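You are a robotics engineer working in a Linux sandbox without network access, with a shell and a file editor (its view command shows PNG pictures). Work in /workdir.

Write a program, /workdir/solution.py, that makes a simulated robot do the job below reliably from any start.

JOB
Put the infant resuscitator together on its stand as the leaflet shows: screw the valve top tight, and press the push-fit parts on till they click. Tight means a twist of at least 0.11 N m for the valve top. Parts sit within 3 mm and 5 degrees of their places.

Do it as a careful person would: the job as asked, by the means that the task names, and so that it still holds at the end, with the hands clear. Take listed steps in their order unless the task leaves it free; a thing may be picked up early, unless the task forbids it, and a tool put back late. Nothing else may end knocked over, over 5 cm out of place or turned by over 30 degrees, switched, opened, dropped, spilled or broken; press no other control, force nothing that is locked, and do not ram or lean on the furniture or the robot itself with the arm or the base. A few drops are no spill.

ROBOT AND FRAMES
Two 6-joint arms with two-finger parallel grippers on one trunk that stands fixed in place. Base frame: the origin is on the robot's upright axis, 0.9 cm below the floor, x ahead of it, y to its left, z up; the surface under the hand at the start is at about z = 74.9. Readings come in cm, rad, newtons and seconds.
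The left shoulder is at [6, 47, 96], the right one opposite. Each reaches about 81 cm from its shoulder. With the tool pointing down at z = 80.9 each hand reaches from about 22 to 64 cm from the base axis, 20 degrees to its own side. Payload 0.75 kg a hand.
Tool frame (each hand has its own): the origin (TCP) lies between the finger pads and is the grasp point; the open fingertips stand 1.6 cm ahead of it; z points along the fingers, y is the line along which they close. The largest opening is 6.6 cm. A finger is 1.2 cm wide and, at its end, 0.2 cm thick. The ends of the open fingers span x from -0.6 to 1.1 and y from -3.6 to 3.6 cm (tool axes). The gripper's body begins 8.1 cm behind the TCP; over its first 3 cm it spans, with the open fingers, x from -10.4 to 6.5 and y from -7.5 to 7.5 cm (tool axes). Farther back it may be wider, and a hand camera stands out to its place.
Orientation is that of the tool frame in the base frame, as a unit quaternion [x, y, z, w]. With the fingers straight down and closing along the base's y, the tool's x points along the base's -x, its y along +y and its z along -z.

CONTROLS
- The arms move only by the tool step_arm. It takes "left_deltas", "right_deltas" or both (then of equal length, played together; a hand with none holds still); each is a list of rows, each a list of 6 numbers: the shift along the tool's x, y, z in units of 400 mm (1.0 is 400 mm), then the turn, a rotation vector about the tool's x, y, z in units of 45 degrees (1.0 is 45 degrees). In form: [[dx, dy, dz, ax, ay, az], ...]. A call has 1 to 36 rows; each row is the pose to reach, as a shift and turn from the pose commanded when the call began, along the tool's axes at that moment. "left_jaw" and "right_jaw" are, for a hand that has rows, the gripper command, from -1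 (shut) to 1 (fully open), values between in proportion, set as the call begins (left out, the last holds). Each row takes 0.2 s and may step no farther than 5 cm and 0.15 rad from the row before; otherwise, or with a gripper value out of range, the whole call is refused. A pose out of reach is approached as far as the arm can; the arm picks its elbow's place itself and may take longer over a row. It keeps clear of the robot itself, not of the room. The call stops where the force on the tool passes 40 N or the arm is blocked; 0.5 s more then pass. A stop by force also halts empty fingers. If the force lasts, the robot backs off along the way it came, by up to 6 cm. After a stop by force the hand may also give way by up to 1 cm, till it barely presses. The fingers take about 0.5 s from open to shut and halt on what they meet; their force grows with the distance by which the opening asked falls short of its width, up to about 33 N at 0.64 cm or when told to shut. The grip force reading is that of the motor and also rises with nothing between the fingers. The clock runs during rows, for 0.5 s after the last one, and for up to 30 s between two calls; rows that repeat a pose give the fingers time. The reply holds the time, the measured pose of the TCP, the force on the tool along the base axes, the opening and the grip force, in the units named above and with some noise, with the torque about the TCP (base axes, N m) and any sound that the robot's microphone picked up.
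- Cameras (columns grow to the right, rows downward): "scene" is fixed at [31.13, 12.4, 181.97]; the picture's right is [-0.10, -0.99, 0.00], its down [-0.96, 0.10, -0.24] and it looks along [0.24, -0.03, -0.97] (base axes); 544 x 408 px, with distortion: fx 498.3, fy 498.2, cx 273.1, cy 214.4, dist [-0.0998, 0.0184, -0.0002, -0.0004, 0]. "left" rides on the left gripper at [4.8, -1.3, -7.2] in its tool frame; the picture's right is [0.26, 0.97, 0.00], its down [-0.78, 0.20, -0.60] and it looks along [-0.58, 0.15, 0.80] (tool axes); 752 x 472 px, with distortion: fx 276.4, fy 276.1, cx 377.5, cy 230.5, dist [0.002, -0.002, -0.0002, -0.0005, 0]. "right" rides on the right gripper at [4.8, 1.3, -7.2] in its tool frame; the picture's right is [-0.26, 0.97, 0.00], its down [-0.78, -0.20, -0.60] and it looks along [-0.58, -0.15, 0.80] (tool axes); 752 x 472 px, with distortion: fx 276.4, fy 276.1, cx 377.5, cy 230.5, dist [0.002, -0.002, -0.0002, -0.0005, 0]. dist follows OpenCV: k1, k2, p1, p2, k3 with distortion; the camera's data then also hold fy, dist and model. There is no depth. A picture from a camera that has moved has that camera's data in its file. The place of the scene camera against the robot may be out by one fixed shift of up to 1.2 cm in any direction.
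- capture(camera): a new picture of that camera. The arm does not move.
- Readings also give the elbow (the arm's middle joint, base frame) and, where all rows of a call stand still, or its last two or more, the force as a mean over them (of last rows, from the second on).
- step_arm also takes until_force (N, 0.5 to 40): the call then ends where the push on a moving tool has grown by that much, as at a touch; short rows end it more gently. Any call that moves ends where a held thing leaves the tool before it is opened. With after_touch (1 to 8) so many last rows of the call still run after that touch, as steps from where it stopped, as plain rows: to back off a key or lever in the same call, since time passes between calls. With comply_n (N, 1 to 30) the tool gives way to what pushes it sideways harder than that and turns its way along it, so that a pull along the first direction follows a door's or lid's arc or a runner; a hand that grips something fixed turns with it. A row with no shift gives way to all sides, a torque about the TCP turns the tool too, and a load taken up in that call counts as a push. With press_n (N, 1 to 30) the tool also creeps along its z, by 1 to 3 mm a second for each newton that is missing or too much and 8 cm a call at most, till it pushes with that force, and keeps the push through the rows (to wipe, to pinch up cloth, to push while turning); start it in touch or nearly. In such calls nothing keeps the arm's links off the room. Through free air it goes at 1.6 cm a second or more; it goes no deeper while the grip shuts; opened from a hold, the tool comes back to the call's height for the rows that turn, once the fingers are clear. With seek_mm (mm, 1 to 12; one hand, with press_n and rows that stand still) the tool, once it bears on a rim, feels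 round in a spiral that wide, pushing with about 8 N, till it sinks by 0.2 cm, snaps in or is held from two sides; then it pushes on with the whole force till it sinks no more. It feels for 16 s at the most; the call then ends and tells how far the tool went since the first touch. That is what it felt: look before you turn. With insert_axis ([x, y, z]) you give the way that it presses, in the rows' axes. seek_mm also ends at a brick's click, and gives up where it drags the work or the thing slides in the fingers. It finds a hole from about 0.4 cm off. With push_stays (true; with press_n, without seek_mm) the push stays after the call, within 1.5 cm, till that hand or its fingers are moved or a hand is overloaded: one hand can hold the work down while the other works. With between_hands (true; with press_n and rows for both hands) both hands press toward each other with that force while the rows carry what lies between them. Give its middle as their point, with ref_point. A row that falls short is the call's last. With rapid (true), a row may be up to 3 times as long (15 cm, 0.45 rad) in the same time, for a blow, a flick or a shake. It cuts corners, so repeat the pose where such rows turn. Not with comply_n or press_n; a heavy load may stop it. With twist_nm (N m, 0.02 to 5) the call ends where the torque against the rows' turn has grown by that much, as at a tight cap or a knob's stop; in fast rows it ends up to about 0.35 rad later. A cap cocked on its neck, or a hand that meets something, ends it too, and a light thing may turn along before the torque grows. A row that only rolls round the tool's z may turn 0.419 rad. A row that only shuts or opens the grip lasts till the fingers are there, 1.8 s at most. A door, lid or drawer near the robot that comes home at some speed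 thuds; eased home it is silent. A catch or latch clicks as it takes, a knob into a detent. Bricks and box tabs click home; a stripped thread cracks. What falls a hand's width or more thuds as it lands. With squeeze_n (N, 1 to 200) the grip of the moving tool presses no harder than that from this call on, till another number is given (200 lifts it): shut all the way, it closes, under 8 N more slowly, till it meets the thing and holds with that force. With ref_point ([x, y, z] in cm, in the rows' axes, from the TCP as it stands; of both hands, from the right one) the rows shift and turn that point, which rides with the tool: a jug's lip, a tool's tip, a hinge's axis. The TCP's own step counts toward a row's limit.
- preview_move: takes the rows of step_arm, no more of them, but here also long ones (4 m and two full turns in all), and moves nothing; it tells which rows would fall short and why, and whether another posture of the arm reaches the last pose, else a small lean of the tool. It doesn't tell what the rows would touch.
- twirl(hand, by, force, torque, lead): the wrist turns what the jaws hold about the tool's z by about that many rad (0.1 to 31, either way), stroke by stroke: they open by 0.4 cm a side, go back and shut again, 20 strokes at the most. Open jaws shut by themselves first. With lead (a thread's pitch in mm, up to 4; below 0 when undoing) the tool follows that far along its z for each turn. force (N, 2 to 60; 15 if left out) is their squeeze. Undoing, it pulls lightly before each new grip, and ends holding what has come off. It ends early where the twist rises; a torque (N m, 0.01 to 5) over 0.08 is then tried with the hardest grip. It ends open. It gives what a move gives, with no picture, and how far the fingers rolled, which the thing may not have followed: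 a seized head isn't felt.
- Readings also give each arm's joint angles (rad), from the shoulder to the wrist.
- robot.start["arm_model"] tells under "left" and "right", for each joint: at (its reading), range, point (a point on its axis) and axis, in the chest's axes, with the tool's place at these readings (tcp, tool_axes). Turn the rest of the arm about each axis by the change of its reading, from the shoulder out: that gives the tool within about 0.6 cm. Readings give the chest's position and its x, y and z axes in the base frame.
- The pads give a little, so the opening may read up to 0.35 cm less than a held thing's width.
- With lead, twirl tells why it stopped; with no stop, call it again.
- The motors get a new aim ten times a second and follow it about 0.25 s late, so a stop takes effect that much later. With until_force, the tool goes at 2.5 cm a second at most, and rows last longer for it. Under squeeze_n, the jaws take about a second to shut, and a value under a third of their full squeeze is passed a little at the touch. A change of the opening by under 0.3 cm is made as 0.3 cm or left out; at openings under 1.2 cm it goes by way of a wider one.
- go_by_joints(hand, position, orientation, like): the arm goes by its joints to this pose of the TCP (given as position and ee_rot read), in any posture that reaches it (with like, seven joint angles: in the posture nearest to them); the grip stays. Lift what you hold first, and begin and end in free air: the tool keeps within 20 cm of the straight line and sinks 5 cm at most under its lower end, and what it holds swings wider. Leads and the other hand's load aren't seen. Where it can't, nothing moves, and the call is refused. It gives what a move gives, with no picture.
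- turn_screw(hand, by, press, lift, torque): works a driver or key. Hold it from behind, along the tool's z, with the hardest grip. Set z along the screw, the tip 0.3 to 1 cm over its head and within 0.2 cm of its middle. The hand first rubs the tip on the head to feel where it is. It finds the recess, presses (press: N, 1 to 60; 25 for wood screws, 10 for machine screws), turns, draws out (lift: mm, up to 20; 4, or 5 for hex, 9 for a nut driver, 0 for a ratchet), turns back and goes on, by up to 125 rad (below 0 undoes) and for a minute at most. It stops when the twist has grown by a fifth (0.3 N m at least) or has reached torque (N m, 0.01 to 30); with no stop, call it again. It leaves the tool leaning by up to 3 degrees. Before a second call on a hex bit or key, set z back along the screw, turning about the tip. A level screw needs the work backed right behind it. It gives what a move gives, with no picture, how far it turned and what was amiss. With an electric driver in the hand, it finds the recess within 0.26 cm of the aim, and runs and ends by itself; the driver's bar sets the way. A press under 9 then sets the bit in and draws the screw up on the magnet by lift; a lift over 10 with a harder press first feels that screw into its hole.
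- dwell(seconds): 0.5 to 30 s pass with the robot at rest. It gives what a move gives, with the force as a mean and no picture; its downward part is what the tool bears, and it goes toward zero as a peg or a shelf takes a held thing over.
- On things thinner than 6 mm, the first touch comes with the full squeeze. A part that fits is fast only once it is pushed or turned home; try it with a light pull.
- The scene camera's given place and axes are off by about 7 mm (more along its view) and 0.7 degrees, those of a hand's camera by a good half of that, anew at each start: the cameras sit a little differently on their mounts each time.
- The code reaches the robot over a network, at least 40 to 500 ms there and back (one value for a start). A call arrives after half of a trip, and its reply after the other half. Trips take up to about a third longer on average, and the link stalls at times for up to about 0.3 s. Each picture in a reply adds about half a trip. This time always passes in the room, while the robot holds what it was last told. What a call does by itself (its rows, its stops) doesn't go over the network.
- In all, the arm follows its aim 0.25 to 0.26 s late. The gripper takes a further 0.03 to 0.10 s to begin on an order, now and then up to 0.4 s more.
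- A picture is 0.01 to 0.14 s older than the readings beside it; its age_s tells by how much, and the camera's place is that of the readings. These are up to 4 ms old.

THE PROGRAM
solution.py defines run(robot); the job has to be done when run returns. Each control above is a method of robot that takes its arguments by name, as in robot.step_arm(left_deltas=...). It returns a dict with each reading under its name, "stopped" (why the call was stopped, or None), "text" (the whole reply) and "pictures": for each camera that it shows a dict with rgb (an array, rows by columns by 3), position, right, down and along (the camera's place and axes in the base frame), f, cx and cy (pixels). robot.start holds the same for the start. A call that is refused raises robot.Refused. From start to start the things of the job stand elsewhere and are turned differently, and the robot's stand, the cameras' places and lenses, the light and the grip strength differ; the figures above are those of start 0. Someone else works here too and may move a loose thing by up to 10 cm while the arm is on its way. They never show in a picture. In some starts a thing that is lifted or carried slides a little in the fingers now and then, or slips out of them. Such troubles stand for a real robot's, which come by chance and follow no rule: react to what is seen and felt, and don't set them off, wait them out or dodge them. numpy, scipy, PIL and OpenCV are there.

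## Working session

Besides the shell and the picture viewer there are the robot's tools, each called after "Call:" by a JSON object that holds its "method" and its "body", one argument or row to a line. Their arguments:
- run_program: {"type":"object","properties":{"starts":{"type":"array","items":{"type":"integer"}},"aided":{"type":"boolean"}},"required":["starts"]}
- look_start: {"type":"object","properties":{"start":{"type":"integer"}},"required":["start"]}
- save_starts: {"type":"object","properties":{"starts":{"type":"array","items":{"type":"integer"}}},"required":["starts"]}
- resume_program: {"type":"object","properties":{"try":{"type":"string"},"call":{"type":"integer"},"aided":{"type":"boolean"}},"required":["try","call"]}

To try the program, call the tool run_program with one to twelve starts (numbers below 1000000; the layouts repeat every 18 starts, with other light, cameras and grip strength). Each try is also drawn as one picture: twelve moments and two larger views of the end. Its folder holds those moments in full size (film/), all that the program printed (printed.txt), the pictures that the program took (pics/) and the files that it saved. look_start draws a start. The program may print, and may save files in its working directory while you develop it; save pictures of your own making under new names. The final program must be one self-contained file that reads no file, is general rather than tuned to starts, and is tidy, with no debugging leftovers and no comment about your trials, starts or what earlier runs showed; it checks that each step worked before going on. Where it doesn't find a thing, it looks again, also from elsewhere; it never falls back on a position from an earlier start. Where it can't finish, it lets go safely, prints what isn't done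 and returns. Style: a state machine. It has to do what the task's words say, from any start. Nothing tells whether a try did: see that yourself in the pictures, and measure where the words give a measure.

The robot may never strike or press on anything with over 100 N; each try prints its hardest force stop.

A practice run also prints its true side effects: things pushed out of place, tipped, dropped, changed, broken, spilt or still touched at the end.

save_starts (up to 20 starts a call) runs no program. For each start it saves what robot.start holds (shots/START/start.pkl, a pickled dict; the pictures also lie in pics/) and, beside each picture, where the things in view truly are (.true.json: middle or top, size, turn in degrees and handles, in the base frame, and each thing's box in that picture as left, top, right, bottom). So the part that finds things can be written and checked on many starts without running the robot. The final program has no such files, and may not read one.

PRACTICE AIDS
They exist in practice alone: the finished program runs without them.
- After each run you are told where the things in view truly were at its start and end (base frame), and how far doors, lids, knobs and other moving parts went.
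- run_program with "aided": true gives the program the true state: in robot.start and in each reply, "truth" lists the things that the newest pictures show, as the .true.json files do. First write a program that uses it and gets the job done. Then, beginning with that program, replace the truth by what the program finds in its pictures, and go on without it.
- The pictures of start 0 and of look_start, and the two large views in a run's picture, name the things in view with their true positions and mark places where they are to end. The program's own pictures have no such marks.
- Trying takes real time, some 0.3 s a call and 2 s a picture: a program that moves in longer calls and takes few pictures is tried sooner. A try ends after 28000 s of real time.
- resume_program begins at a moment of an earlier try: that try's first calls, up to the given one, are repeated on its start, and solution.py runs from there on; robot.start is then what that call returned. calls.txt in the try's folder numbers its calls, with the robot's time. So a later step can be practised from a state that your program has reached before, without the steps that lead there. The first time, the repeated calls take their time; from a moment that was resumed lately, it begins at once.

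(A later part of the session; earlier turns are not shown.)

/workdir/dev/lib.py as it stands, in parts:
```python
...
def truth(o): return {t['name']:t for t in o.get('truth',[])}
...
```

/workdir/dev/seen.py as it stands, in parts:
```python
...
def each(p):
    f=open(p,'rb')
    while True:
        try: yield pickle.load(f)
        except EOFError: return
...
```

Call:
{"method": "run_program", "body": {
  "starts": [54,56,57,59,61,62,63,65,68,69,70,78],
  "aided": true
}}

```text
start 54: the program ran to its end; ended at 1530 s after 774 calls; force stops 0; side effects: none; picture: runs/030_start54/film.png
truly, at the start (base frame, cm): resuscitator stand middle [56.5, 13.4, 76.7], turned 157.0 degrees; intake housing middle [38.7, 34.9, 78.7], turned -80.0 degrees; intake disc middle [60.5, 39.0, 75.5], turned 126.0 degrees; lip valve middle [39.9, -12.5, 76.2], turned -172.0 degrees; membrane ring middle [47.8, -31.4, 76.2], turned -90.0 degrees; resuscitator bag middle [37.9, 45.5, 78.8], turned 86.0 degrees; valve body middle [47.6, 38.5, 77.7], turned 79.0 degrees; valve top middle [46.7, -25.3, 78.2], turned 77.0 degrees; exhaust diverter middle [58.2, -21.0, 76.5], turned 48.0 degrees; face mask middle [58.2, -31.5, 77.7], turned 135.0 degrees; pressure limiter middle [45.7, -8.0, 75.9], turned 83.0 degrees; bag parts tray middle [43.1, 41.3, 75.6], turned -80.0 degrees; valve parts tray middle [53.3, -24.2, 75.6], turned -90.0 degrees
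truly, at the end (base frame, cm): resuscitator stand middle [41.0, 4.4, 76.7], turned 152.0 degrees; intake housing middle [41.0, 4.4, 79.2], turned 151.0 degrees; resuscitator bag middle [41.0, 4.4, 86.2], turned 160.0 degrees; valve body middle [40.1, 2.6, 93.5], turned -117.0 degrees; valve top middle [41.0, 4.4, 97.0], turned 168.0 degrees; exhaust diverter middle [41.3, 4.9, 96.8], turned -116.0 degrees; face mask middle [41.0, 4.4, 99.6], turned -138.0 degrees; pressure limiter middle [38.7, 0.0, 95.5], turned -128.0 degrees; bag parts tray middle [43.1, 41.3, 75.6], turned -80.0 degrees; valve parts tray middle [53.3, -24.2, 75.6], turned -90.0 degrees
The resuscitator is put together.

start 56: the program ran to its end; ended at 2055 s after 895 calls; force stops 0; side effects: none; picture: runs/030_start56/film.png
truly, at the start (base frame, cm): resuscitator stand middle [53.7, -9.6, 76.8], turned 77.0 degrees; intake housing middle [45.1, 15.9, 78.8], turned -129.0 degrees; intake disc middle [46.1, 22.7, 76.4], turned 18.0 degrees; lip valve middle [34.8, -27.3, 76.2], turned 145.0 degrees; membrane ring middle [43.0, -56.8, 75.5], turned 124.0 degrees; resuscitator bag middle [61.7, 24.9, 79.0], turned 163.0 degrees; valve body middle [59.9, 9.9, 77.8], turned 34.0 degrees; valve top middle [38.2, -38.3, 78.3], turned -176.0 degrees; exhaust diverter middle [44.5, -43.4, 76.6], turned 95.0 degrees; face mask middle [28.4, -43.2, 77.0], turned 71.0 degrees; pressure limiter middle [39.4, -50.7, 76.8], turned -73.0 degrees; valve parts tray middle [41.3, -42.4, 75.7], turned -99.0 degrees; resuscitator leaflet middle [67.0, -44.3, 88.2], turned -102.0 degrees
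truly, at the end (base frame, cm): resuscitator stand middle [37.5, -3.6, 76.8], turned 82.0 degrees; resuscitator bag middle [37.5, -3.6, 86.3], turned 106.0 degrees; valve body middle [37.3, -5.6, 93.6], turned -97.0 degrees; valve top middle [37.5, -3.6, 97.1], turned -50.0 degrees; exhaust diverter middle [37.4, -3.0, 96.9], turned -77.0 degrees; face mask middle [27.8, -42.8, 77.3], turned 70.0 degrees; pressure limiter middle [51.3, 5.7, 76.0], turned 72.0 degrees; valve parts tray middle [43.7, -29.6, 75.7], turned -72.0 degrees; resuscitator leaflet middle [67.0, -44.3, 88.2], turned -102.0 degrees; theatre towel middle [47.4, -75.2, 77.2], its own corners [[44.9, -76.7, 75.0], [39.6, -84.3, 78.2], [49.0, -82.9, 78.8], [53.4, -68.8, 75.0]], 19% lying open; bag parts tray middle [53.0, 19.5, 75.7], turned -106.0 degrees
pick: the face mask is no longer where it was
search: there is nowhere else to look
Not done: mounting the face mask, mounting the pressure limiter

start 57: the program ran to its end; ended at 1680 s after 850 calls; force stops 0; side effects: none; picture: runs/030_start57/film.png
truly, at the start (base frame, cm): resuscitator stand middle [52.8, -0.8, 74.8], turned 103.0 degrees; intake housing middle [44.5, 35.5, 76.8], turned -169.0 degrees; intake disc middle [48.6, 21.0, 74.4], turned -110.0 degrees; lip valve middle [53.7, -42.4, 74.3], turned -159.0 degrees; membrane ring middle [37.5, -42.6, 74.4], turned 87.0 degrees; resuscitator bag middle [52.4, 33.9, 76.9], turned -173.0 degrees; valve body middle [58.7, 18.0, 75.0], turned 107.0 degrees; valve top middle [37.7, -29.1, 76.3], turned 175.0 degrees; exhaust diverter middle [44.8, -27.8, 74.7], turned -99.0 degrees; face mask middle [36.5, -35.9, 75.8], turned 159.0 degrees;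 pressure limiter middle [53.1, -20.2, 74.1], turned -39.0 degrees; valve parts tray middle [40.5, -33.2, 73.7], turned -99.0 degrees; bag parts tray middle [48.8, 27.3, 73.7], turned -108.0 degrees; resuscitator leaflet middle [71.6, -25.0, 86.3], turned -100.0 degrees
truly, at the end (base frame, cm): resuscitator stand middle [38.4, -2.8, 74.8], turned 104.0 degrees; intake housing middle [38.5, -2.9, 77.3], turned 154.0 degrees; resuscitator bag middle [38.5, -2.9, 84.3], turned 105.0 degrees; valve body middle [38.9, -4.8, 91.6], turned -76.0 degrees; valve top middle [38.5, -2.9, 95.1], turned -64.0 degrees; exhaust diverter middle [38.3, -2.3, 94.9], turned -76.0 degrees; face mask middle [38.5, -2.9, 97.8], turned 94.0 degrees; pressure limiter middle [39.6, -7.7, 93.6], turned -137.0 degrees; valve parts tray middle [40.5, -33.2, 73.7], turned -99.0 degrees; bag parts tray middle [48.8, 27.3, 73.7], turned -108.0 degrees; theatre towel middle [54.5, -65.9, 75.2], its own corners [[52.1, -67.6, 73.1], [47.3, -75.6, 76.2], [56.6, -73.4, 76.8], [59.9, -59.1, 73.1]], 19% lying open
The resuscitator is put together.

start 59: the program ran to its end; ended at 1604 s after 781 calls; force stops 0; side effects: none; picture: runs/030_start59/film.png
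truly, at the start (base frame, cm): resuscitator stand middle [50.6, -10.1, 74.8], turned 47.0 degrees; intake housing middle [60.4, 25.3, 76.0], turned 1.0 degrees; intake disc middle [43.6, 20.9, 74.4], turned 97.0 degrees; lip valve middle [52.7, -41.4, 74.3], turned 66.0 degrees; membrane ring middle [26.8, -31.9, 73.6], turned 39.0 degrees; resuscitator bag middle [50.8, 24.4, 80.3], turned -80.0 degrees; valve body middle [55.9, 15.2, 75.8], turned -9.0 degrees; valve top middle [38.4, -24.4, 76.3], turned 109.0 degrees; exhaust diverter middle [44.6, -31.5, 74.7], turned -128.0 degrees; face mask middle [44.0, -50.2, 75.0], turned -117.0 degrees; pressure limiter middle [51.2, -33.6, 74.9], turned -38.0 degrees; valve parts tray middle [41.8, -33.5, 73.7], turned -103.0 degrees; resuscitator leaflet middle [75.6, -33.0, 86.3], turned -93.0 degrees; bag parts tray middle [46.6, 19.1, 73.7], turned -80.0 degrees; theatre towel middle [53.8, -68.5, 75.2], its own corners [[51.5, -70.3, 73.1], [47.0, -78.4, 76.2], [56.1, -76.0, 76.8], [59.1, -61.6, 73.1]], 19% lying open
truly, at the end (base frame, cm): resuscitator stand middle [35.7, -5.5, 74.8], turned 51.0 degrees; intake housing middle [35.7, -5.4, 77.3], turned 43.0 degrees; lip valve middle [35.7, -5.5, 94.3], turned 121.0 degrees; resuscitator bag middle [35.7, -5.4, 84.3], turned -106.0 degrees; valve body middle [34.5, -7.0, 91.6], turned -129.0 degrees; valve top middle [35.7, -5.4, 95.1], turned 128.0 degrees; exhaust diverter middle [36.1, -5.0, 94.9], turned -129.0 degrees; face mask middle [35.7, -5.4, 97.8], turned -148.0 degrees; pressure limiter middle [32.6, -9.3, 93.6], turned -149.0 degrees; valve parts tray middle [41.7, -33.5, 73.7], turned -103.0 degrees; theatre towel middle [53.8, -68.5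, 75.2], its own corners [[51.5, -70.3, 73.1], [47.0, -78.4, 76.2], [56.1, -76.0, 76.8], [59.1, -61.6, 73.1]], 19% lying open; bag parts tray middle [46.6, 19.1, 73.7], turned -80.0 degrees
The resuscitator is put together.

start 61: the program ran to its end; ended at 2771 s after 1514 calls; force stops 6, the hardest at 50 N; side effects: none; picture: runs/030_start61/film.png
truly, at the start (base frame, cm): resuscitator stand middle [50.8, 3.3, 75.0], turned -25.0 degrees; intake housing middle [39.9, 26.8, 77.0], turned -101.0 degrees; intake disc middle [28.9, 25.4, 73.8], turned -40.0 degrees; lip valve middle [57.4, -25.7, 75.2], turned 6.0 degrees; membrane ring middle [51.0, -35.2, 74.5], turned -76.0 degrees; resuscitator bag middle [39.0, 35.9, 77.1], turned 145.0 degrees; valve body middle [50.3, 26.6, 76.0], turned -13.0 degrees; valve top middle [49.2, -28.2, 76.5], turned -76.0 degrees; exhaust diverter middle [55.6, -19.3, 74.8], turned -122.0 degrees; face mask middle [43.0, -34.1, 75.2], turned 20.0 degrees; pressure limiter middle [66.2, -21.3, 74.2], turned 113.0 degrees; valve parts tray middle [54.6, -26.8, 73.9], turned -76.0 degrees; bag parts tray middle [43.5, 28.7, 73.9], turned -79.0 degrees; resuscitator leaflet middle [76.8, -7.5, 86.4], turned -79.0 degrees
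truly, at the end (base frame, cm): resuscitator stand middle [41.7, -4.6, 75.0], turned -32.0 degrees; intake housing middle [41.7, -4.6, 77.5], turned 149.0 degrees; intake disc middle [41.8, -4.6, 79.6], turned 53.0 degrees; resuscitator bag middle [37.6, -14.8, 76.3], turned -153.0 degrees; valve body middle [36.3, -7.3, 76.3], turned 25.0 degrees; valve top middle [33.0, -5.0, 76.7], turned 31.0 degrees; exhaust diverter middle [32.6, -5.5, 76.7], turned 25.0 degrees; face mask middle [31.9, -2.6, 76.8], turned 46.0 degrees; pressure limiter middle [38.1, -4.2, 76.1], turned -153.0 degrees; bag parts tray middle [43.5, 28.7, 73.9], turned -79.0 degrees; valve parts tray middle [55.3, -26.7, 73.9], turned -78.0 degrees
put_down: the right arm was stopped: stopped in row 22 (right hand): the force on the tool passed its limit at 40 N (the readings are from after the stop); the commanded pose is now the measured one
put_down: the right arm was stopped: stopped in row 9 (right hand): the force on the tool passed its limit at 50 N (the readings are from after the stop); the commanded pose is now the measured one
search: there is nowhere else to look
Not done: mounting the pressure limiter

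start 62: the program ran to its end; ended at 1821 s after 837 calls; force stops 0; side effects: none; picture: runs/030_start62/film.png
truly, at the start (base frame, cm): resuscitator stand middle [50.4, 1.2, 76.8], turned 68.0 degrees; intake housing middle [37.2, 42.6, 78.0], turned 44.0 degrees; intake disc middle [61.8, 20.8, 75.6], turned 177.0 degrees; lip valve middle [41.1, -14.7, 76.2], turned -4.0 degrees; membrane ring middle [43.3, -38.1, 76.3], turned -175.0 degrees; resuscitator bag middle [45.4, 31.5, 78.9], turned -9.0 degrees; valve body middle [51.5, 24.6, 77.8], turned -98.0 degrees; valve top middle [44.3, -31.7, 78.3], turned -82.0 degrees; exhaust diverter middle [51.3, -22.4, 76.6], turned 162.0 degrees; face mask middle [55.3, -40.4, 77.8], turned -123.0 degrees; pressure limiter middle [44.6, -21.6, 76.8], turned 145.0 degrees; bag parts tray middle [48.3, 30.6, 75.7], turned -98.0 degrees; valve parts tray middle [49.8, -30.9, 75.7], turned -82.0 degrees
truly, at the end (base frame, cm): resuscitator stand middle [39.2, 5.5, 76.8], turned 66.0 degrees; lip valve middle [39.2, 5.5, 96.3], turned -57.0 degrees; membrane ring middle [39.2, 5.4, 96.6], turned 119.0 degrees; resuscitator bag middle [39.2, 5.4, 86.3], turned 131.0 degrees; valve body middle [38.5, 3.6, 93.6], turned -112.0 degrees; valve top middle [39.2, 5.4, 97.1], turned -121.0 degrees; exhaust diverter middle [51.3, -22.4, 76.6], turned 162.0 degrees; face mask middle [55.3, -40.4, 77.8], turned -123.0 degrees; pressure limiter middle [44.5, -21.8, 76.8], turned -125.0 degrees; bag parts tray middle [48.3, 30.6, 75.7], turned -98.0 degrees; valve parts tray middle [49.8, -30.9, 75.7], turned -82.0 degrees; theatre towel middle [65.0, -59.9, 77.2], its own corners [[62.9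, -61.9, 75.0], [59.3, -70.5, 78.2], [68.1, -67.0, 78.8], [69.4, -52.4, 75.0]], 19% lying open
calibrate: the stand is no longer where it was
check: the membrane ring did not stay on
search: there is nowhere else to look
Not done: mounting the membrane ring, mounting the exhaust diverter, mounting the face mask, mounting the pressure limiter

start 63: the program ran to its end; ended at 1508 s after 770 calls; force stops 0; side effects: none; picture: runs/030_start63/film.png
truly, at the start (base frame, cm): resuscitator stand middle [47.0, -3.9, 75.3], turned -5.0 degrees; intake housing middle [32.3, 28.0, 77.3], turned 20.0 degrees; intake disc middle [47.9, 33.0, 74.9], turned -79.0 degrees; lip valve middle [22.9, -12.2, 74.7], turned -11.0 degrees; membrane ring middle [29.7, -33.5, 74.8], turned 8.0 degrees; resuscitator bag middle [63.8, 14.5, 76.6], turned 156.0 degrees; valve body middle [43.6, 23.0, 76.3], turned -87.0 degrees; valve top middle [30.1, -21.9, 76.8], turned 12.0 degrees; exhaust diverter middle [38.9, -20.2, 75.1], turned -14.0 degrees; face mask middle [38.6, -41.8, 75.5], turned -29.0 degrees; pressure limiter middle [44.9, -34.9, 74.5], turned 136.0 degrees; valve parts tray middle [33.2, -26.9, 74.2], turned -100.0 degrees; bag parts tray middle [42.6, 28.9, 74.2], turned -114.0 degrees; resuscitator leaflet middle [67.1, -25.9, 86.8], turned -96.0 degrees
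truly, at the end (base frame, cm): resuscitator stand middle [38.0, -3.5, 75.3], turned 0.0 degrees; intake housing middle [38.0, -3.4, 77.8], turned -101.0 degrees; resuscitator bag middle [38.0, -3.4, 84.8], turned -131.0 degrees; valve body middle [38.0, -5.4, 92.1], turned -90.0 degrees; valve top middle [38.0, -3.4, 95.6], turned -76.0 degrees; exhaust diverter middle [38.0, -2.9, 95.4], turned -90.0 degrees; face mask middle [38.0, -3.4, 98.2], turned -72.0 degrees; pressure limiter middle [38.0, -8.4, 94.1], turned -140.0 degrees; theatre towel middle [45.0, -60.2, 75.7], its own corners [[42.6, -61.9, 73.5], [37.8, -69.9, 76.7], [47.1, -67.8, 77.3], [50.5, -53.5, 73.5]], 19% lying open; bag parts tray middle [42.6, 28.9, 74.2], turned -114.0 degrees; valve parts tray middle [33.2, -26.9, 74.2], turned -100.0 degrees
The resuscitator is put together.

start 65: the program ran to its end; ended at 1538 s after 802 calls; force stops 0; side effects: none; picture: runs/030_start65/film.png
truly, at the start (base frame, cm): resuscitator stand middle [49.6, 2.5, 76.1], turned -154.0 degrees; intake housing middle [55.3, 20.5, 78.1], turned 82.0 degrees; intake disc middle [48.4, 31.1, 75.7], turned -87.0 degrees; lip valve middle [61.3, -25.7, 76.3], turned 179.0 degrees; membrane ring middle [51.0, -40.3, 75.6], turned -172.0 degrees; resuscitator bag middle [55.8, 31.9, 78.2], turned -172.0 degrees; valve body middle [64.4, 20.2, 77.1], turned 7.0 degrees; valve top middle [44.3, -30.2, 77.6], turned -115.0 degrees; exhaust diverter middle [54.7, -25.8, 75.9], turned -119.0 degrees; face mask middle [61.5, -38.1, 77.1], turned -51.0 degrees; pressure limiter middle [44.1, -23.0, 76.1], turned -161.0 degrees; valve parts tray middle [52.7, -32.3, 75.0], turned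 -86.0 degrees
truly, at the end (base frame, cm): resuscitator stand middle [42.2, -5.0, 76.1], turned -151.0 degrees; intake housing middle [42.2, -5.0, 78.6], turned 64.0 degrees; resuscitator bag middle [42.2, -5.0, 85.6], turned 178.0 degrees; valve body middle [40.5, -6.1, 92.9], turned -148.0 degrees; valve top middle [42.2, -5.0, 96.4], turned -41.0 degrees; exhaust diverter middle [42.7, -4.7, 96.2], turned -148.0 degrees; face mask middle [42.2, -5.0, 99.0], turned -9.0 degrees; pressure limiter middle [38.0, -7.6, 94.9], turned -114.0 degrees; valve parts tray middle [52.7, -32.3, 75.0], turned -86.0 degrees; bag parts tray middle [54.1, 28.6, 75.0], turned -91.0 degrees; theatre towel middle [65.3, -59.4, 76.5], its own corners [[63.1, -61.3, 74.3], [59.3, -69.8, 77.5], [68.2, -66.7, 78.1], [69.9, -52.0, 74.3]], 19% lying open
The resuscitator is put together.

start 68: the program ran to its end; ended at 1845 s after 831 calls; force stops 0; side effects: none; picture: runs/030_start68/film.png
truly, at the start (base frame, cm): resuscitator stand middle [51.3, 8.3, 76.5], turned -147.0 degrees; intake housing middle [38.3, 32.2, 78.5], turned 42.0 degrees; intake disc middle [37.7, 49.0, 76.1], turned -9.0 degrees; lip valve middle [41.6, -8.1, 76.0], turned -170.0 degrees; membrane ring middle [32.8, -29.4, 75.3], turned 21.0 degrees; resuscitator bag middle [49.6, 45.7, 78.6], turned -124.0 degrees; valve body middle [37.5, 41.9, 77.5], turned 63.0 degrees; valve top middle [40.2, -24.0, 78.0], turned -85.0 degrees; exhaust diverter middle [51.9, -14.5, 76.4], turned 145.0 degrees; face mask middle [42.4, -32.0, 77.5], turned -109.0 degrees; pressure limiter middle [59.2, -41.3, 75.8], turned 102.0 degrees; valve parts tray middle [45.7, -23.6, 75.4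], turned -85.0 degrees; bag parts tray middle [42.6, 38.0, 75.4], turned -97.0 degrees
truly, at the end (base frame, cm): resuscitator stand middle [37.4, 2.0, 76.5], turned -149.0 degrees; intake housing middle [37.4, 2.0, 79.0], turned 11.0 degrees; resuscitator bag middle [37.4, 2.0, 86.0], turned 132.0 degrees; valve body middle [38.5, 0.3, 93.3], turned -58.0 degrees; valve top middle [37.4, 2.0, 96.8], turned 28.0 degrees; exhaust diverter middle [37.1, 2.4, 96.6], turned -58.0 degrees; face mask middle [37.4, 2.0, 99.5], turned 15.0 degrees; pressure limiter middle [40.0, -2.3, 95.4], turned -50.0 degrees; bag parts tray middle [42.6, 38.0, 75.4], turned -97.0 degrees; valve parts tray middle [45.7, -23.6, 75.4], turned -85.0 degrees; theatre towel middle [63.0, -52.7, 77.0], its own corners [[61.0, -54.8, 74.8], [57.7, -63.5, 78.0], [66.4, -59.8, 78.5], [67.3, -45.1, 74.8]], 19% lying open
The resuscitator is put together.

start 69: the program ran to its end; ended at 1968 s after 966 calls; force stops 0; side effects: none; picture: runs/030_start69/film.png
truly, at the start (base frame, cm): resuscitator stand middle [41.9, -2.7, 76.1], turned 179.0 degrees; intake housing middle [63.6, 22.2, 78.1], turned -136.0 degrees; intake disc middle [48.0, 35.8, 75.7], turned -122.0 degrees; lip valve middle [34.5, -30.5, 75.6], turned 95.0 degrees; membrane ring middle [43.3, -39.6, 75.7], turned -23.0 degrees; resuscitator bag middle [56.1, 36.0, 78.3], turned -100.0 degrees; valve body middle [56.0, 21.9, 77.1], turned -29.0 degrees; valve top middle [45.4, -23.8, 77.6], turned 90.0 degrees; exhaust diverter middle [53.9, -23.0, 76.0], turned -86.0 degrees; face mask middle [59.2, -31.2, 77.1], turned -133.0 degrees; pressure limiter middle [49.0, -31.1, 76.2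], turned -173.0 degrees; valve parts tray middle [50.8, -29.3, 75.0], turned -86.0 degrees; bag parts tray middle [55.3, 27.8, 75.0], turned -77.0 degrees
truly, at the end (base frame, cm): resuscitator stand middle [38.8, -4.0, 76.1], turned -180.0 degrees; lip valve middle [38.8, -4.1, 95.6], turned -117.0 degrees; membrane ring middle [38.8, -4.0, 95.9], turned -51.0 degrees; resuscitator bag middle [38.8, -4.0, 85.6], turned 77.0 degrees; valve body middle [38.8, -6.0, 92.9], turned -90.0 degrees; valve top middle [38.8, -4.0, 96.4], turned 112.0 degrees; exhaust diverter middle [53.9, -23.0, 76.0], turned -86.0 degrees; face mask middle [59.2, -31.2, 77.1], turned -133.0 degrees; pressure limiter middle [49.1, -31.3, 76.2], turned -83.0 degrees; valve parts tray middle [50.8, -29.3, 75.0], turned -86.0 degrees; theatre towel middle [62.3, -59.6, 76.5], its own corners [[60.1, -61.5, 74.4], [56.1, -69.9, 77.5], [65.1, -66.9, 78.1], [67.0, -52.3, 74.4]], 19% lying open; bag parts tray middle [55.3, 27.8, 75.0], turned -77.0 degrees
check: the membrane ring did not stay on
search: there is nowhere else to look
Not done: mounting the membrane ring, mounting the exhaust diverter, mounting the face mask, mounting the pressure limiter

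start 70: the program ran to its end; ended at 1467 s after 710 calls; force stops 1, the hardest at 40 N; side effects: none; picture: runs/030_start70/film.png
truly, at the start (base frame, cm): resuscitator stand middle [50.6, -3.5, 75.6], turned -121.0 degrees; intake housing middle [62.3, 28.5, 76.8], turned 151.0 degrees; intake disc middle [39.3, 29.6, 75.2], turned -77.0 degrees; lip valve middle [41.5, -27.6, 75.9], turned 10.0 degrees; membrane ring middle [48.7, -40.7, 75.1], turned -8.0 degrees; resuscitator bag middle [47.8, 31.3, 77.7], turned -43.0 degrees; valve body middle [45.6, 20.8, 76.6], turned -71.0 degrees; valve top middle [44.7, -34.6, 77.1], turned -84.0 degrees; exhaust diverter middle [53.0, -27.5, 75.4], turned -84.0 degrees; face mask middle [58.7, -47.3, 75.8], turned 128.0 degrees; pressure limiter middle [58.2, -29.2, 75.6], turned -143.0 degrees; bag parts tray middle [44.3, 26.7, 74.5], turned -100.0 degrees; valve parts tray middle [50.2, -33.9, 74.5], turned -84.0 degrees
truly, at the end (base frame, cm): resuscitator stand middle [40.1, -4.1, 75.6], turned -123.0 degrees; intake housing middle [40.1, -4.1, 78.1], turned 109.0 degrees; lip valve middle [40.1, -4.2, 95.1], turned 36.0 degrees; membrane ring middle [49.2, -28.4, 75.1], turned 115.0 degrees; resuscitator bag middle [40.1, -4.1, 85.1], turned 147.0 degrees; valve body middle [39.0, -5.8, 92.4], turned -124.0 degrees; valve top middle [40.1, -4.1, 95.9], turned -124.0 degrees; exhaust diverter middle [51.5, -19.9, 75.4], turned -106.0 degrees; face mask middle [58.7, -47.3, 75.8], turned 128.0 degrees; pressure limiter middle [62.5, 34.5, 74.9], turned -96.0 degrees; valve parts tray middle [49.5, -27.8, 74.5], turned -94.0 degrees; resuscitator leaflet middle [80.2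, -27.9, 87.1], turned -81.0 degrees; bag parts tray middle [44.3, 26.7, 74.5], turned -100.0 degrees; theatre towel middle [63.6, -64.7, 76.0], its own corners [[61.5, -66.7, 73.9], [57.8, -75.3, 77.0], [66.7, -72.0, 77.6], [68.2, -57.3, 73.9]], 19% lying open
carry: the right arm was stopped: stopped in row 21 (right hand): the held thing left the tool; the commanded pose is now the measured one
pick: the fingers have no good hold on the membrane ring
pick: the fingers have no good hold on the membrane ring
pick: the fingers have no good hold on the membrane ring

start 78: the program ran to its end; ended at 1781 s after 873 calls; force stops 0; side effects: none; picture: runs/030_start78/film.png
truly, at the start (base frame, cm): resuscitator stand middle [58.3, -12.0, 76.6], turned -53.0 degrees; intake housing middle [53.8, 22.5, 78.6], turned 177.0 degrees; intake disc middle [55.1, 30.0, 76.2], turned -144.0 degrees; lip valve middle [56.6, -31.4, 76.0], turned 40.0 degrees; membrane ring middle [36.1, -39.2, 76.1], turned -24.0 degrees; resuscitator bag middle [71.5, 28.1, 78.7], turned 76.0 degrees; valve body middle [65.9, 18.7, 77.6], turned 86.0 degrees; valve top middle [36.7, -33.5, 78.1], turned -109.0 degrees; exhaust diverter middle [40.7, -26.6, 76.4], turned -33.0 degrees; face mask middle [43.8, -39.3, 77.6], turned 10.0 degrees; pressure limiter middle [50.7, -50.3, 75.8], turned -145.0 degrees; valve parts tray middle [41.8, -35.3, 75.5], turned -109.0 degrees; bag parts tray middle [62.2, 24.3, 75.5], turned -101.0 degrees; resuscitator leaflet middle [78.5, -31.6, 88.0], turned -113.0 degrees
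truly, at the end (base frame, cm): resuscitator stand middle [42.2, -7.2, 76.6], turned -48.0 degrees; intake housing middle [42.3, -7.1, 79.1], turned 149.0 degrees; resuscitator bag middle [42.3, -7.1, 86.1], turned 178.0 degrees; valve body middle [40.8, -8.5, 93.4], turned -136.0 degrees; valve top middle [42.3, -7.1, 96.9], turned 13.0 degrees; exhaust diverter middle [42.7, -6.7, 96.6], turned -135.0 degrees; face mask middle [42.3, -7.1, 99.5], turned -34.0 degrees; pressure limiter middle [38.7, -10.6, 95.4], turned 156.0 degrees; valve parts tray middle [41.8, -35.3, 75.5], turned -109.0 degrees; theatre towel middle [54.3, -67.3, 77.0], its own corners [[51.8, -68.7, 74.8], [46.4, -76.3, 78.0], [55.8, -75.0, 78.5], [60.3, -60.9, 74.8]], 19% lying open
pick: the fingers have no good hold on the bag
The resuscitator is put together.
```

```bash
cd /workdir; ./lg 030_start61 'STATE|PRINT|!!|jaw|knob|hold|way' 175 | awk '/STATE approach pressure/{p=1} p{print; n++} n>62{exit}'
```

```text
866 STATE approach pressure limiter t 1618 cpu 134
869    dbg knob 0.3 0.1
869 STATE pick pressure limiter t 1632 cpu 134
869    dbg hold right 11.72 0.0 0.0 [ 0.4   1.03  1.02  0.01  0.57 -0.01]
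884    jaw right (0, 6) gap 2.7 force 4.4
885    jaw right (0, 200.0) gap 2.67 force 31.3
887 STATE carry pressure limiter t 1661 cpu 135
887 STATE put_down pressure limiter t 1661 cpu 135
891    jaw right (4.2,) gap 4.17 force 0.0
892 STATE approach pressure limiter t 1675 cpu 136
894   !! MOVED pressure limiter [65.5, -21.6, 78.2] [50.8, -27.8, 75.0] 90
894 STATE approach pressure limiter t 1677 cpu 137
896    dbg knob 0.25 -0.26
896 STATE pick pressure limiter t 1681 cpu 138
896    dbg hold right 1.51 85.0 0.0 [ 0.45  0.76  1.44 -0.1   0.95 -1.4 ]
902    jaw right (0, 6) gap 2.02 force 6.1
903    jaw right (0, 200.0) gap 1.97 force 30.4
905 STATE carry pressure limiter t 1699 cpu 139
909 STATE align pressure limiter t 1722 cpu 140
913    dbg knob 0.26 0.05
916 STATE insert pressure limiter t 1727 cpu 141
931 STATE push pressure limiter t 1742 cpu 143
937   !! ['heard: snap, pop']
938 STATE release pressure limiter t 1753 cpu 143
940    jaw right (3.4,) gap 3.37 force 0.2
941 STATE check pressure limiter t 1760 cpu 143
943 STATE press_home pressure limiter t 1760 cpu 144
968   !! ['stopped in row 3 (right hand): the force on the tool passed its limit at 43 N (the readings are from after the stop); the commanded pose is now the measured one']
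971 STATE check pressure limiter t 1814 cpu 145
973 STATE press_home pressure limiter t 1814 cpu 145
990   !! ['stopped in row 3 (right hand): the force on the tool passed its limit at 45 N (the readings are from after the stop); the commanded pose is now the measured one']
993 STATE check pressure limiter t 1842 cpu 146
995 STATE press_home pressure limiter t 1842 cpu 146
1012   !! ['stopped in row 2 (right hand): the force on the tool passed its limit at 42 N (the readings are from after the stop); the commanded pose is now the measured one']
1015 STATE check pressure limiter t 1870 cpu 147
1017 STATE press_home pressure limiter t 1870 cpu 147
1044   !! ['stopped in row 3 (right hand): the force on the tool passed its limit at 41 N (the readings are from after the stop); the commanded pose is now the measured one']
1047 STATE check pressure limiter t 1911 cpu 148
1049 STATE approach pressure limiter t 1911 cpu 148
1051    dbg knob 0.0 0.0
1051 STATE pick pressure limiter t 1916 cpu 148
1051    dbg hold right 0.55 15.0 0.01 [ 0.86  0.37  1.45 -0.02  1.05  0.01]
1060    jaw right (0, 6) gap 2.02 force 5.7
1061    jaw right (0, 200.0) gap 1.97 force 29.8
1063   !! MOVED lip valve [41.7, -4.5, 94.4] [41.6, -4.6, 98.9] 0
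1063   !! MOVED membrane ring [41.7, -4.5, 94.7] [41.6, -4.6, 99.2] 0
1063   !! MOVED resuscitator bag [41.7, -4.5, 84.5] [41.6, -4.6, 88.9] 0
1063   !! MOVED valve body [40.7, -6.2, 91.8] [40.5, -6.3, 96.3] 0
1063   !! MOVED valve top [41.7, -4.5, 95.3] [41.6, -4.6, 99.8] 0
1063   !! MOVED exhaust diverter [42.0, -4.0, 95.1] [41.9, -4.1, 99.5] 0
1063   !! MOVED face mask [41.7, -4.5, 97.9] [41.6, -4.6, 102.4] 0
1063 STATE carry pressure limiter t 1940 cpu 150
1065 STATE align pressure limiter t 1950 cpu 150
1066   !! MOVED lip valve [41.6, -4.6, 98.9] [41.7, -4.7, 96.9] 3
1066   !! MOVED membrane ring [41.6, -4.6, 99.2] [41.7, -4.7, 97.2] 3
1066   !! MOVED resuscitator bag [41.6, -4.6, 88.9] [42.0, -4.2, 86.9] 3
1066   !! MOVED valve body [40.5, -6.3, 96.3] [40.7, -6.2, 94.1] 3
1066   !! MOVED valve top [41.6, -4.6, 99.8] [41.7, -4.7, 97.7] 3
1066   !! MOVED exhaust diverter [41.9, -4.1, 99.5] [42.0, -4.2, 97.5] 3
1066   !! MOVED face mask [41.6, -4.6, 102.4] [41.6, -4.8, 100.3] 3
1069    dbg knob 0.0 -0.05
1072 STATE insert pressure limiter t 1955 cpu 152
1086 STATE align pressure limiter t 1973 cpu 153
```

View /workdir/runs/030_start61/film.png

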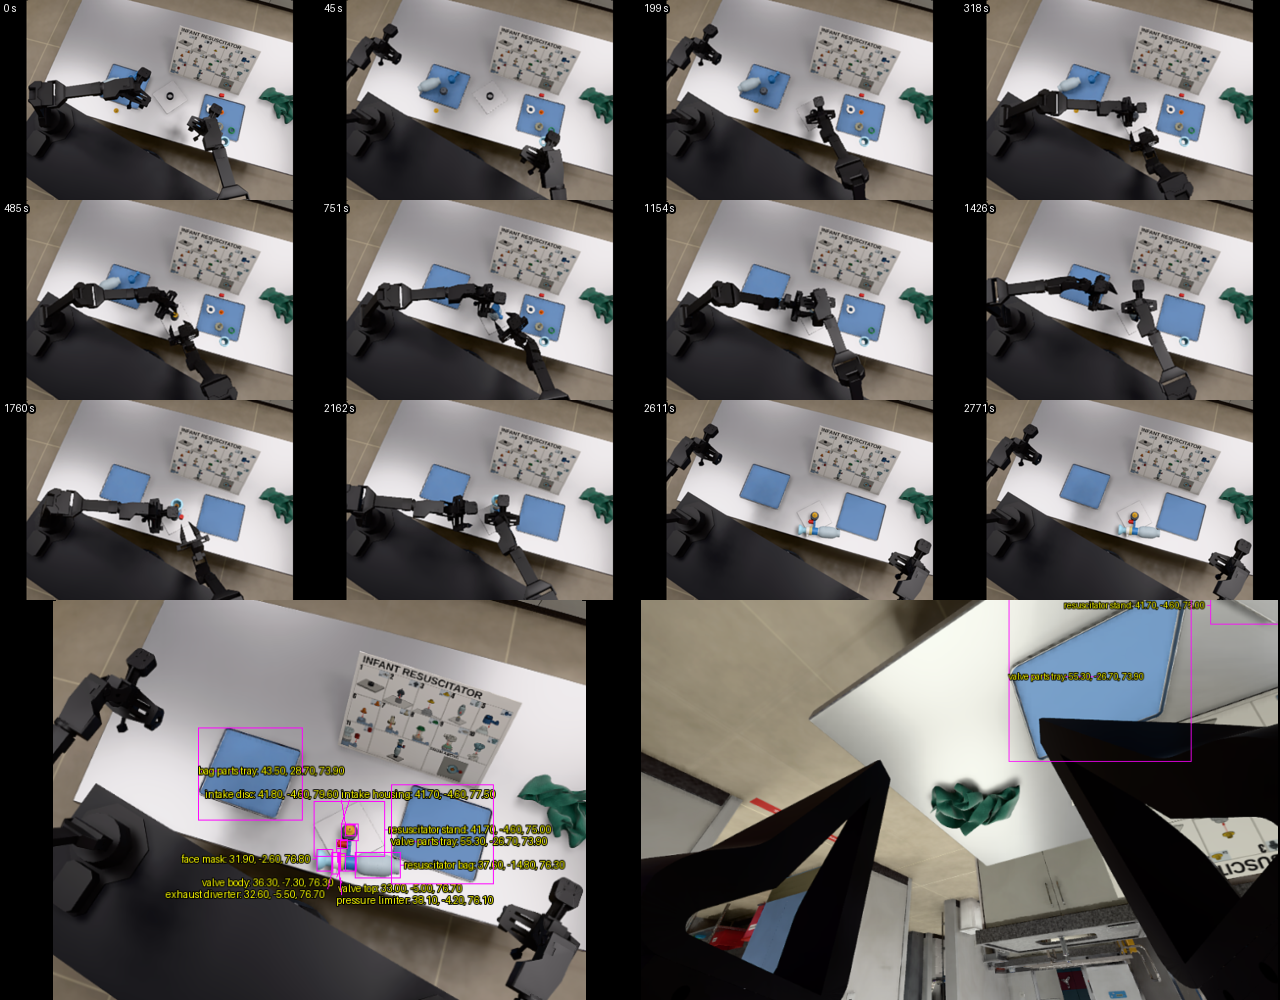

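```bash
cd /workdir; grep -H 'pop' runs/0[23]*/log.txt | cut -c1-90; for d in runs/029* runs/030*; do awk -v d=${d#runs/} '/STATE insert pressure/{p=1} p&&/dbg seen/{s=$0} p&&/dbg press|heard|press_home/{o=o" |"$0} END{if(o)print d,s,o}' $d/log.txt | sed 's/  */ /g; s/dbg //g' | cut -c1-210; done; cat dev/cl.py | head -20
```

```text
runs/026_start38/log.txt:436   !! ['heard: pop']
runs/026_start44/log.txt:549   !! ['heard: pop']
runs/028_start38/log.txt:437   !! ['heard: pop']
runs/028_start38/log.txt:437 EXP pop [0.56 0.32 0.62] [-0.5   0.87 -0.01]
runs/030_start61/log.txt:937   !! ['heard: snap, pop']
029_start46 788 seen [ 0.09 -0.27 0.17] 0.72 |792 !! ['heard: snap'] |792 press 13.0 [-0.38 0.05 -0.05] [-2.6, -8.0, 14.5]
029_start48 1003 seen [0.11 0.05 0.13] 2.4 |1009 !! ['heard: snap'] |1009 press 17.66 [-0.57 0.21 -0.09] [-1.4, 0.7, 20.9]
029_start49 862 seen [0.07 0.05 0.11] 1.98 |865 !! ['heard: snap'] |865 press 10.0 [ 0.03 -0.18 -0.07] [-2.9, -2.5, 12.0]
029_start53 804 seen [ 0.04 -0.03 0.15] 1.42 |808 !! ['heard: snap'] |808 press 13.0 [-0.56 0.24 -0.06] [-0.2, 2.9, 18.3]
029_start55 859 seen [ 0.12 -0.15 0.06] 1.71 |865 !! ['heard: snap'] |865 press 15.02 [ 0.08 -0.33 -0.12] [0.5, -0.7, 19.4]
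029_start58 928 seen [0.12 0.03 0.13] 2.35 |935 !! ['heard: snap'] |935 press 16.94 [-0.57 0.18 -0.11] [-0.2, 0.7, 20.9]
030_start54 760 seen [0.05 0. 0.08] 1.93 |766 !! ['heard: snap'] |766 press 15.51 [-0.06 -0.23 -0.14] [0.0, 2.5, 16.1]
030_start57 822 seen [-0.07 0.01 0.11] 1.52 |829 !! ['heard: snap'] |829 press 17.99 [ 0.68 -0.57 -0.23] [1.1, -3.2, 23.1]
030_start59 755 seen [0.07 0.02 0.09] 2.23 |760 !! ['heard: snap'] |760 press 16.0 [-0.03 -0.16 -0.09] [-0.9, -1.2, 15.8]
030_start61 1325 seen [ 1.12 -1.51 1.18] 1.78 |937 !! ['heard: snap, pop'] |938 press 16.61 [-0.06 -0.21 -0.14] [-0.1, -0.4, 22.6] |943 STATE press_home pressure limiter t 1760 cpu 144 |969 press 34 [-0.33 -0.4
030_start63 756 seen [ 0.08 -0.04 0.1 ] 0.74 |761 !! ['heard: snap'] |761 press 16.0 [ 0.18 -0.11 0.02] [2.5, -0.6, 17.0]
030_start65 788 seen [0.2 0.33 0.18] 3.55 |793 !! ['heard: snap'] |793 press 16.0 [-0.45 0.2 -0.05] [0.1, 1.9, 18.4]
030_start68 806 seen [-0.02 0.13 0.23] 1.5 |810 !! ['heard: snap'] |810 press 13.0 [ 0.45 -0.43 -0.02] [-4.4, -6.0, 13.8]
030_start78 860 seen [0.1 0.23 0.05] 2.27 |864 !! ['heard: snap'] |864 press 13.0 [-0.25 0.11 -0.09] [-1.6, 0.8, 11.5]
from harness import *
for run in ['029_start%d'%s for s in (45,46,47,48,49,50,51,52,53,55,58,60)]:
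    for f in sorted(glob.glob(f'/workdir/runs/{run}/ck/*_screw.pkl'))[1:2]:
        job,_,_=pickle.load(open(f,'rb'));h=job.hand;o=h.other
        C,R=o.balls(o.q,o.arm.gap);best=(99,)
        for roll in np.arange(-2.75,2.75,.1):
            q=h.q.copy();q[5]=roll;c,r=h.balls(q,6.4);D=norm(c[:,None]-C,axis=2)-r[:,None]-R;D[r<2]+=5*(R<2)
            i,j=np.unravel_index(D.argmin(),D.shape)
            if D.min()<best[0]:best=(round(D.min(),1),round(roll,1),put(inv(h.arm.fk(q)),c[i]),put(inv(o.pose),C[j]))
        print(run[-2:],f[-14:-10],h.side,*best,'lean',np.round(np.degrees(np.pi-lean(h.pose))),np.round(np.degrees(np.pi-lean(o.pose))),'x up',round(o.pose[2,0],1))
```

```bash
cd /workdir/dev; cat > tr.py <<'E'
"tr.py run a b side names: truth + forces per call"
from seen import *
run,a,b,s=sys.argv[1],int(sys.argv[2]),int(sys.argv[3]),sys.argv[4]
for n,name,kw,o in each(f'/workdir/runs/{run}/log.pkl'):
    if a<=n<=b and name!='capture':
        t=lib.truth(o);print(n,o[s+'_position'],o[s+'_ft_force'],o[s+'_torque'],o[s+'_finger_gap'],o.get('heard',''),*['%s y%d t%d'%(t[k]['centre'],t[k]['yaw'],t[k]['tilt']) if k in t else '-' for k in sys.argv[5:]])
E
python tr.py 030_start61 926 946 right 'resuscitator bag' 'valve body' 'pressure limiter' 'intake housing' | sed 's/, /,/g'; echo; python tr.py 030_start57 821 833 right 'resuscitator bag' 'valve body' 'pressure limiter' | sed 's/, /,/g'; cd ..; ./lg 030_start61 'heard|CHECK' 150 | head -20
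```

```text
926 [37.56,-8.49,94.04] [-4.7,-5.6,8.0] [-0.31,0.18,0.07] 1.97  [41.7,-4.6,84.5] y95 t0 [40.6,-6.4,91.8] y-121 t0 [39.0,-8.9,93.9] y129 t3 [41.7,-4.6,77.5] y150 t0
927 [37.68,-8.45,94.06] [-4.4,-7.0,3.7] [0.26,-0.18,0.09] 1.97  [41.7,-4.6,84.5] y95 t0 [40.7,-6.3,91.8] y-121 t0 [39.1,-8.9,93.9] y129 t2 [41.7,-4.6,77.5] y150 t0
928 [37.64,-8.4,94.08] [0.7,0.8,10.1] [-0.31,0.25,-0.14] 1.97  [41.7,-4.6,84.5] y95 t0 [40.7,-6.3,91.8] y-121 t0 [39.1,-8.8,93.9] y128 t3 [41.7,-4.6,77.5] y150 t0
932 [37.62,-8.4,94.04] [1.3,1.4,9.6] [-0.25,0.26,-0.12] 1.97  [41.7,-4.6,84.5] y95 t0 [40.6,-6.3,91.8] y-121 t0 [39.1,-8.8,93.9] y129 t3 [41.7,-4.6,77.5] y150 t0
933 [37.62,-8.4,94.04] [0.8,1.6,10.4] [-0.24,0.25,-0.14] 1.97  [41.7,-4.6,84.5] y95 t0 [40.6,-6.3,91.8] y-121 t0 [39.1,-8.8,93.9] y129 t3 [41.7,-4.6,77.5] y150 t0
934 [37.61,-8.41,94.02] [1.5,2.6,10.1] [0.09,-0.02,-0.11] 1.97  [41.7,-4.6,84.5] y95 t0 [40.6,-6.3,91.8] y-121 t0 [39.1,-8.8,93.9] y129 t3 [41.7,-4.6,77.5] y150 t0
935 [37.61,-8.42,94.0] [2.5,1.3,12.9] [0.17,-0.08,-0.11] 1.97  [41.7,-4.6,84.5] y95 t0 [40.6,-6.3,91.8] y-121 t0 [39.1,-8.8,93.9] y129 t3 [41.7,-4.6,77.5] y150 t0
936 [37.58,-8.44,93.96] [1.6,1.5,19.0] [-0.21,0.15,-0.1] 1.97  [41.7,-4.6,84.5] y95 t0 [40.6,-6.3,91.8] y-121 t0 [39.0,-8.9,93.9] y129 t3 [41.7,-4.6,77.5] y150 t0
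937 [37.57,-8.5,93.84] [2.4,1.0,17.6] [0.22,-0.14,0.04] 1.97 snap,pop [41.7,-4.6,84.5] y95 t0 [40.6,-6.4,91.8] y-121 t1 [39.0,-8.9,93.8] y128 t0 [41.7,-4.6,77.5] y150 t0
938 [37.51,-8.56,93.8] [-0.1,-0.4,22.6] [-0.11,0.15,-0.06] 1.97  [41.7,-4.6,84.5] y95 t1 [40.5,-6.4,91.8] y-121 t1 [39.0,-9.0,93.7] y128 t1 [41.7,-4.6,77.5] y149 t0
939 [37.51,-8.55,93.8] [2.2,2.7,0.0] [-0.21,0.21,-0.02] 1.97  [41.7,-4.6,84.5] y95 t1 [40.6,-6.4,91.8] y-122 t1 [39.0,-9.0,93.8] y128 t1 [41.7,-4.6,77.5] y149 t0
940 [37.51,-8.55,93.8] [3.2,3.8,-0.5] [-0.04,0.07,0.0] 3.37  [41.7,-4.6,84.5] y95 t0 [40.7,-6.3,91.8] y-122 t0 [39.1,-8.8,93.8] y128 t0 [41.7,-4.6,77.5] y149 t0
941 [35.16,-11.67,96.12] [6.2,6.1,-9.6] [0.25,-0.19,0.02] 3.37  [41.7,-4.6,84.5] y95 t0 [40.7,-6.3,91.8] y-122 t0 [39.1,-8.8,93.8] y128 t0 [41.7,-4.6,77.5] y149 t0
944 [35.16,-11.67,96.12] [6.0,6.1,-9.9] [0.28,-0.23,0.0] 3.37  [41.7,-4.6,84.5] y95 t0 [40.7,-6.3,91.8] y-122 t0 [39.1,-8.8,93.8] y128 t0 [41.7,-4.6,77.5] y149 t0
945 [35.16,-11.67,96.12] [5.7,6.5,-9.3] [0.29,-0.22,0.01] 3.37  [41.7,-4.6,84.5] y95 t0 [40.7,-6.3,91.8] y-122 t0 [39.1,-8.8,93.8] y128 t0 [41.7,-4.6,77.5] y149 t0
946 [35.7,-12.49,100.37] [0.6,0.1,-7.7] [0.22,-0.23,0.06] 1.28  [41.7,-4.6,84.5] y95 t0 [40.7,-6.3,91.8] y-122 t0 [39.1,-8.8,93.8] y128 t0 [41.7,-4.6,77.5] y149 t0

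823 [40.63,-10.03,93.61] [-3.2,-3.5,4.9] [0.3,-0.22,-0.11] 1.99  [38.7,-3.0,84.4] y107 t2 [39.5,-5.1,91.6] y-74 t2 [40.3,-8.0,93.6] y-131 t3
824 [40.63,-10.03,93.62] [-4.0,-4.0,8.9] [-0.03,0.11,-0.1] 1.99  [38.7,-3.0,84.4] y108 t2 [39.5,-5.1,91.6] y-74 t2 [40.3,-8.0,93.6] y-131 t3
825 [40.65,-10.05,93.58] [-2.8,-5.2,9.9] [0.28,-0.28,0.07] 1.99  [38.7,-3.0,84.4] y108 t2 [39.5,-5.1,91.6] y-74 t2 [40.3,-8.0,93.6] y-131 t3
826 [40.76,-10.16,93.55] [-2.8,-5.3,15.4] [0.0,-0.01,0.05] 1.99  [38.7,-3.1,84.4] y108 t3 [39.6,-5.2,91.6] y-73 t3 [40.4,-8.1,93.6] y-131 t3
827 [40.86,-10.26,93.51] [-1.4,-2.9,15.0] [0.36,-0.23,-0.12] 1.99  [38.8,-3.1,84.4] y109 t3 [39.6,-5.3,91.6] y-73 t3 [40.5,-8.2,93.5] y-132 t3
828 [40.94,-10.32,93.48] [-0.8,-2.9,20.4] [-0.01,-0.01,0.0] 1.99  [38.8,-3.2,84.4] y109 t3 [39.7,-5.4,91.6] y-73 t4 [40.6,-8.3,93.5] y-132 t3
829 [40.99,-10.38,93.39] [1.1,-3.2,23.1] [0.02,0.08,0.08] 2.0 snap [38.8,-3.2,84.4] y109 t3 [39.7,-5.4,91.6] y-72 t3 [40.7,-8.4,93.5] y-132 t3
830 [41.0,-10.38,93.4] [2.6,3.2,-1.9] [-0.15,0.27,-0.02] 2.0  [38.8,-3.2,84.4] y110 t3 [39.7,-5.4,91.6] y-72 t3 [40.7,-8.4,93.5] y-132 t3
831 [40.98,-10.37,93.4] [3.3,3.7,-1.0] [-0.07,0.13,-0.02] 3.4  [38.5,-3.0,84.4] y111 t1 [39.2,-5.0,91.6] y-71 t1 [40.2,-7.9,93.6] y-131 t1
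832 [37.98,-13.8,94.43] [5.8,7.5,-8.8] [-0.18,0.23,-0.04] 3.4  [38.4,-2.9,84.3] y111 t0 [39.1,-4.8,91.6] y-70 t0 [40.1,-7.6,93.6] y-130 t0
135    dbg CHECK intake housing True False [ 0.02 -0.1   0.02] 0.88 -0.0 intake housing [41.7, -4.6, 77.5] yaw 149 tilt 0
285    dbg CHECK intake disc True False [ 0.04 -0.01  0.04] 1.21 -0.0 intake disc [41.6, -4.7, 79.6] yaw 88 tilt 0
353   !! ['heard: snap']
358    dbg CHECK bag True True [ 0.06 -0.04  0.07] 0.85 -0.0 bag [41.7, -4.6, 84.5] yaw 94 tilt 0
416   !! ['heard: snap']
421    dbg CHECK valve body True True [-0.01  0.04  0.05] 0.86 -0.55 valve body [40.6, -6.3, 91.8] yaw -122 tilt 0
465    dbg CHECK lip valve True False [ 0.01 -0.04 -0.01] 1.08 -0.0 lip valve [41.6, -4.6, 94.5] yaw 37 tilt 0
654    dbg CHECK valve top True True [ 0.03 -0.02  0.02] 0.84 0.0 valve top [41.7, -4.6, 95.3] yaw -51 tilt 0
706    dbg CHECK membrane ring True False [0.01 0.03 0.02] 0.39 0.0 membrane ring [41.6, -4.7, 94.8] yaw 14 tilt 0
773    dbg CHECK exhaust diverter True False [-0.04 -0.02  0.1 ] 0.23 -0.46 exhaust diverter [41.9, -4.2, 95.2] yaw -122 tilt 0
788   !! ['heard: snap']
792    dbg CHECK exhaust diverter True True [-0.04 -0.02  0.09] 0.2 -0.3 exhaust diverter [42.0, -4.1, 95.1] yaw -122 tilt 0
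861   !! ['heard: snap']
866    dbg CHECK face mask True True [-0.03 -0.01  0.06] 0.86 -0.0 face mask [41.6, -4.6, 97.9] yaw -37 tilt 0
937   !! ['heard: snap, pop']
943    dbg CHECK pressure limiter True False [-0.01 -0.06  0.05] 2.69 0.02 pressure limiter [39.1, -8.8, 93.8] yaw 128 tilt 0
973    dbg CHECK pressure limiter True False [ 0.03 -0.03  0.05] 1.33 0.0 pressure limiter [39.2, -8.8, 93.8] yaw 128 tilt 0
995    dbg CHECK pressure limiter True False [ 0.04 -0.02  0.05] 0.91 0.0 pressure limiter [39.2, -8.8, 93.8] yaw 127 tilt 0
1017    dbg CHECK pressure limiter True False [ 0.05 -0.01  0.06] 0.75 0.0 pressure limiter [39.1, -8.7, 93.8] yaw 127 tilt 0
1049    dbg CHECK pressure limiter True False [ 0.06 -0.01  0.06] 0.67 0.0 pressure limiter [39.1, -8.7, 93.8] yaw 127 tilt 0
```

```bash
cd /workdir; for r in 026_start38 026_start44 027_start38 028_start38; do echo $r; ./lg $r 'heard|EXP|STATE (let_go|hold_body|press_home|push)' 130 | awk '/pop|EXP/{p=1} p' | head -14; done
```

```text
026_start38
436   !! ['heard: pop']
553 STATE let_go valve top t 1160 cpu 103
658 STATE push exhaust diverter t 1388 cpu 115
666   !! ['heard: snap']
724 STATE push face mask t 1508 cpu 121
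731   !! ['heard: snap']
784 STATE push pressure limiter t 1622 cpu 127
792   !! ['heard: thud']
026_start44
549   !! ['heard: pop']
577 STATE let_go valve top t 1139 cpu 91
684 STATE push exhaust diverter t 1334 cpu 103
690   !! ['heard: snap']
743 STATE push face mask t 1431 cpu 109
756 STATE press_home face mask t 1448 cpu 110
773   !! ['heard: snap']
824 STATE push pressure limiter t 1560 cpu 115
835   !! ['heard: thud']
027_start38
443 EXP 0.5 0 0 [0.55 0.29 1.04] 
452 EXP 0.5 0.3 0 [0.34 0.64 1.26] 
459 EXP 0.5 -0.3 0 [ 0.67 -0.05  1.83] 
466 EXP 0.5 0 0.04 [0.58 0.33 1.75] 
474 EXP 0.5 0 -0.04 [0.39 0.37 1.59] 
480 EXP 0.25 0 0 [0.53 0.37 1.29] 
487 EXP 0 0 0 [0.44 0.33 1.07] 
495 EXP 0 0 0 [0.53 0.3  1.1 ] 
503 EXP -0.25 0 0 [0.5  0.35 0.73] 
511 EXP -0.5 0 0 [0.51 0.21 0.36] 
521 EXP -0.75 0 0 [ 0.44  0.28 -0.25] 
028_start38
437   !! ['heard: pop']
437 EXP pop [0.56 0.32 0.62] [-0.5   0.87 -0.01]
438   !! ['heard: snap']
462 EXP top press False
485 EXP side press 0 False
496 EXP side press 0.4 False
507 EXP side press 0.9 False
```

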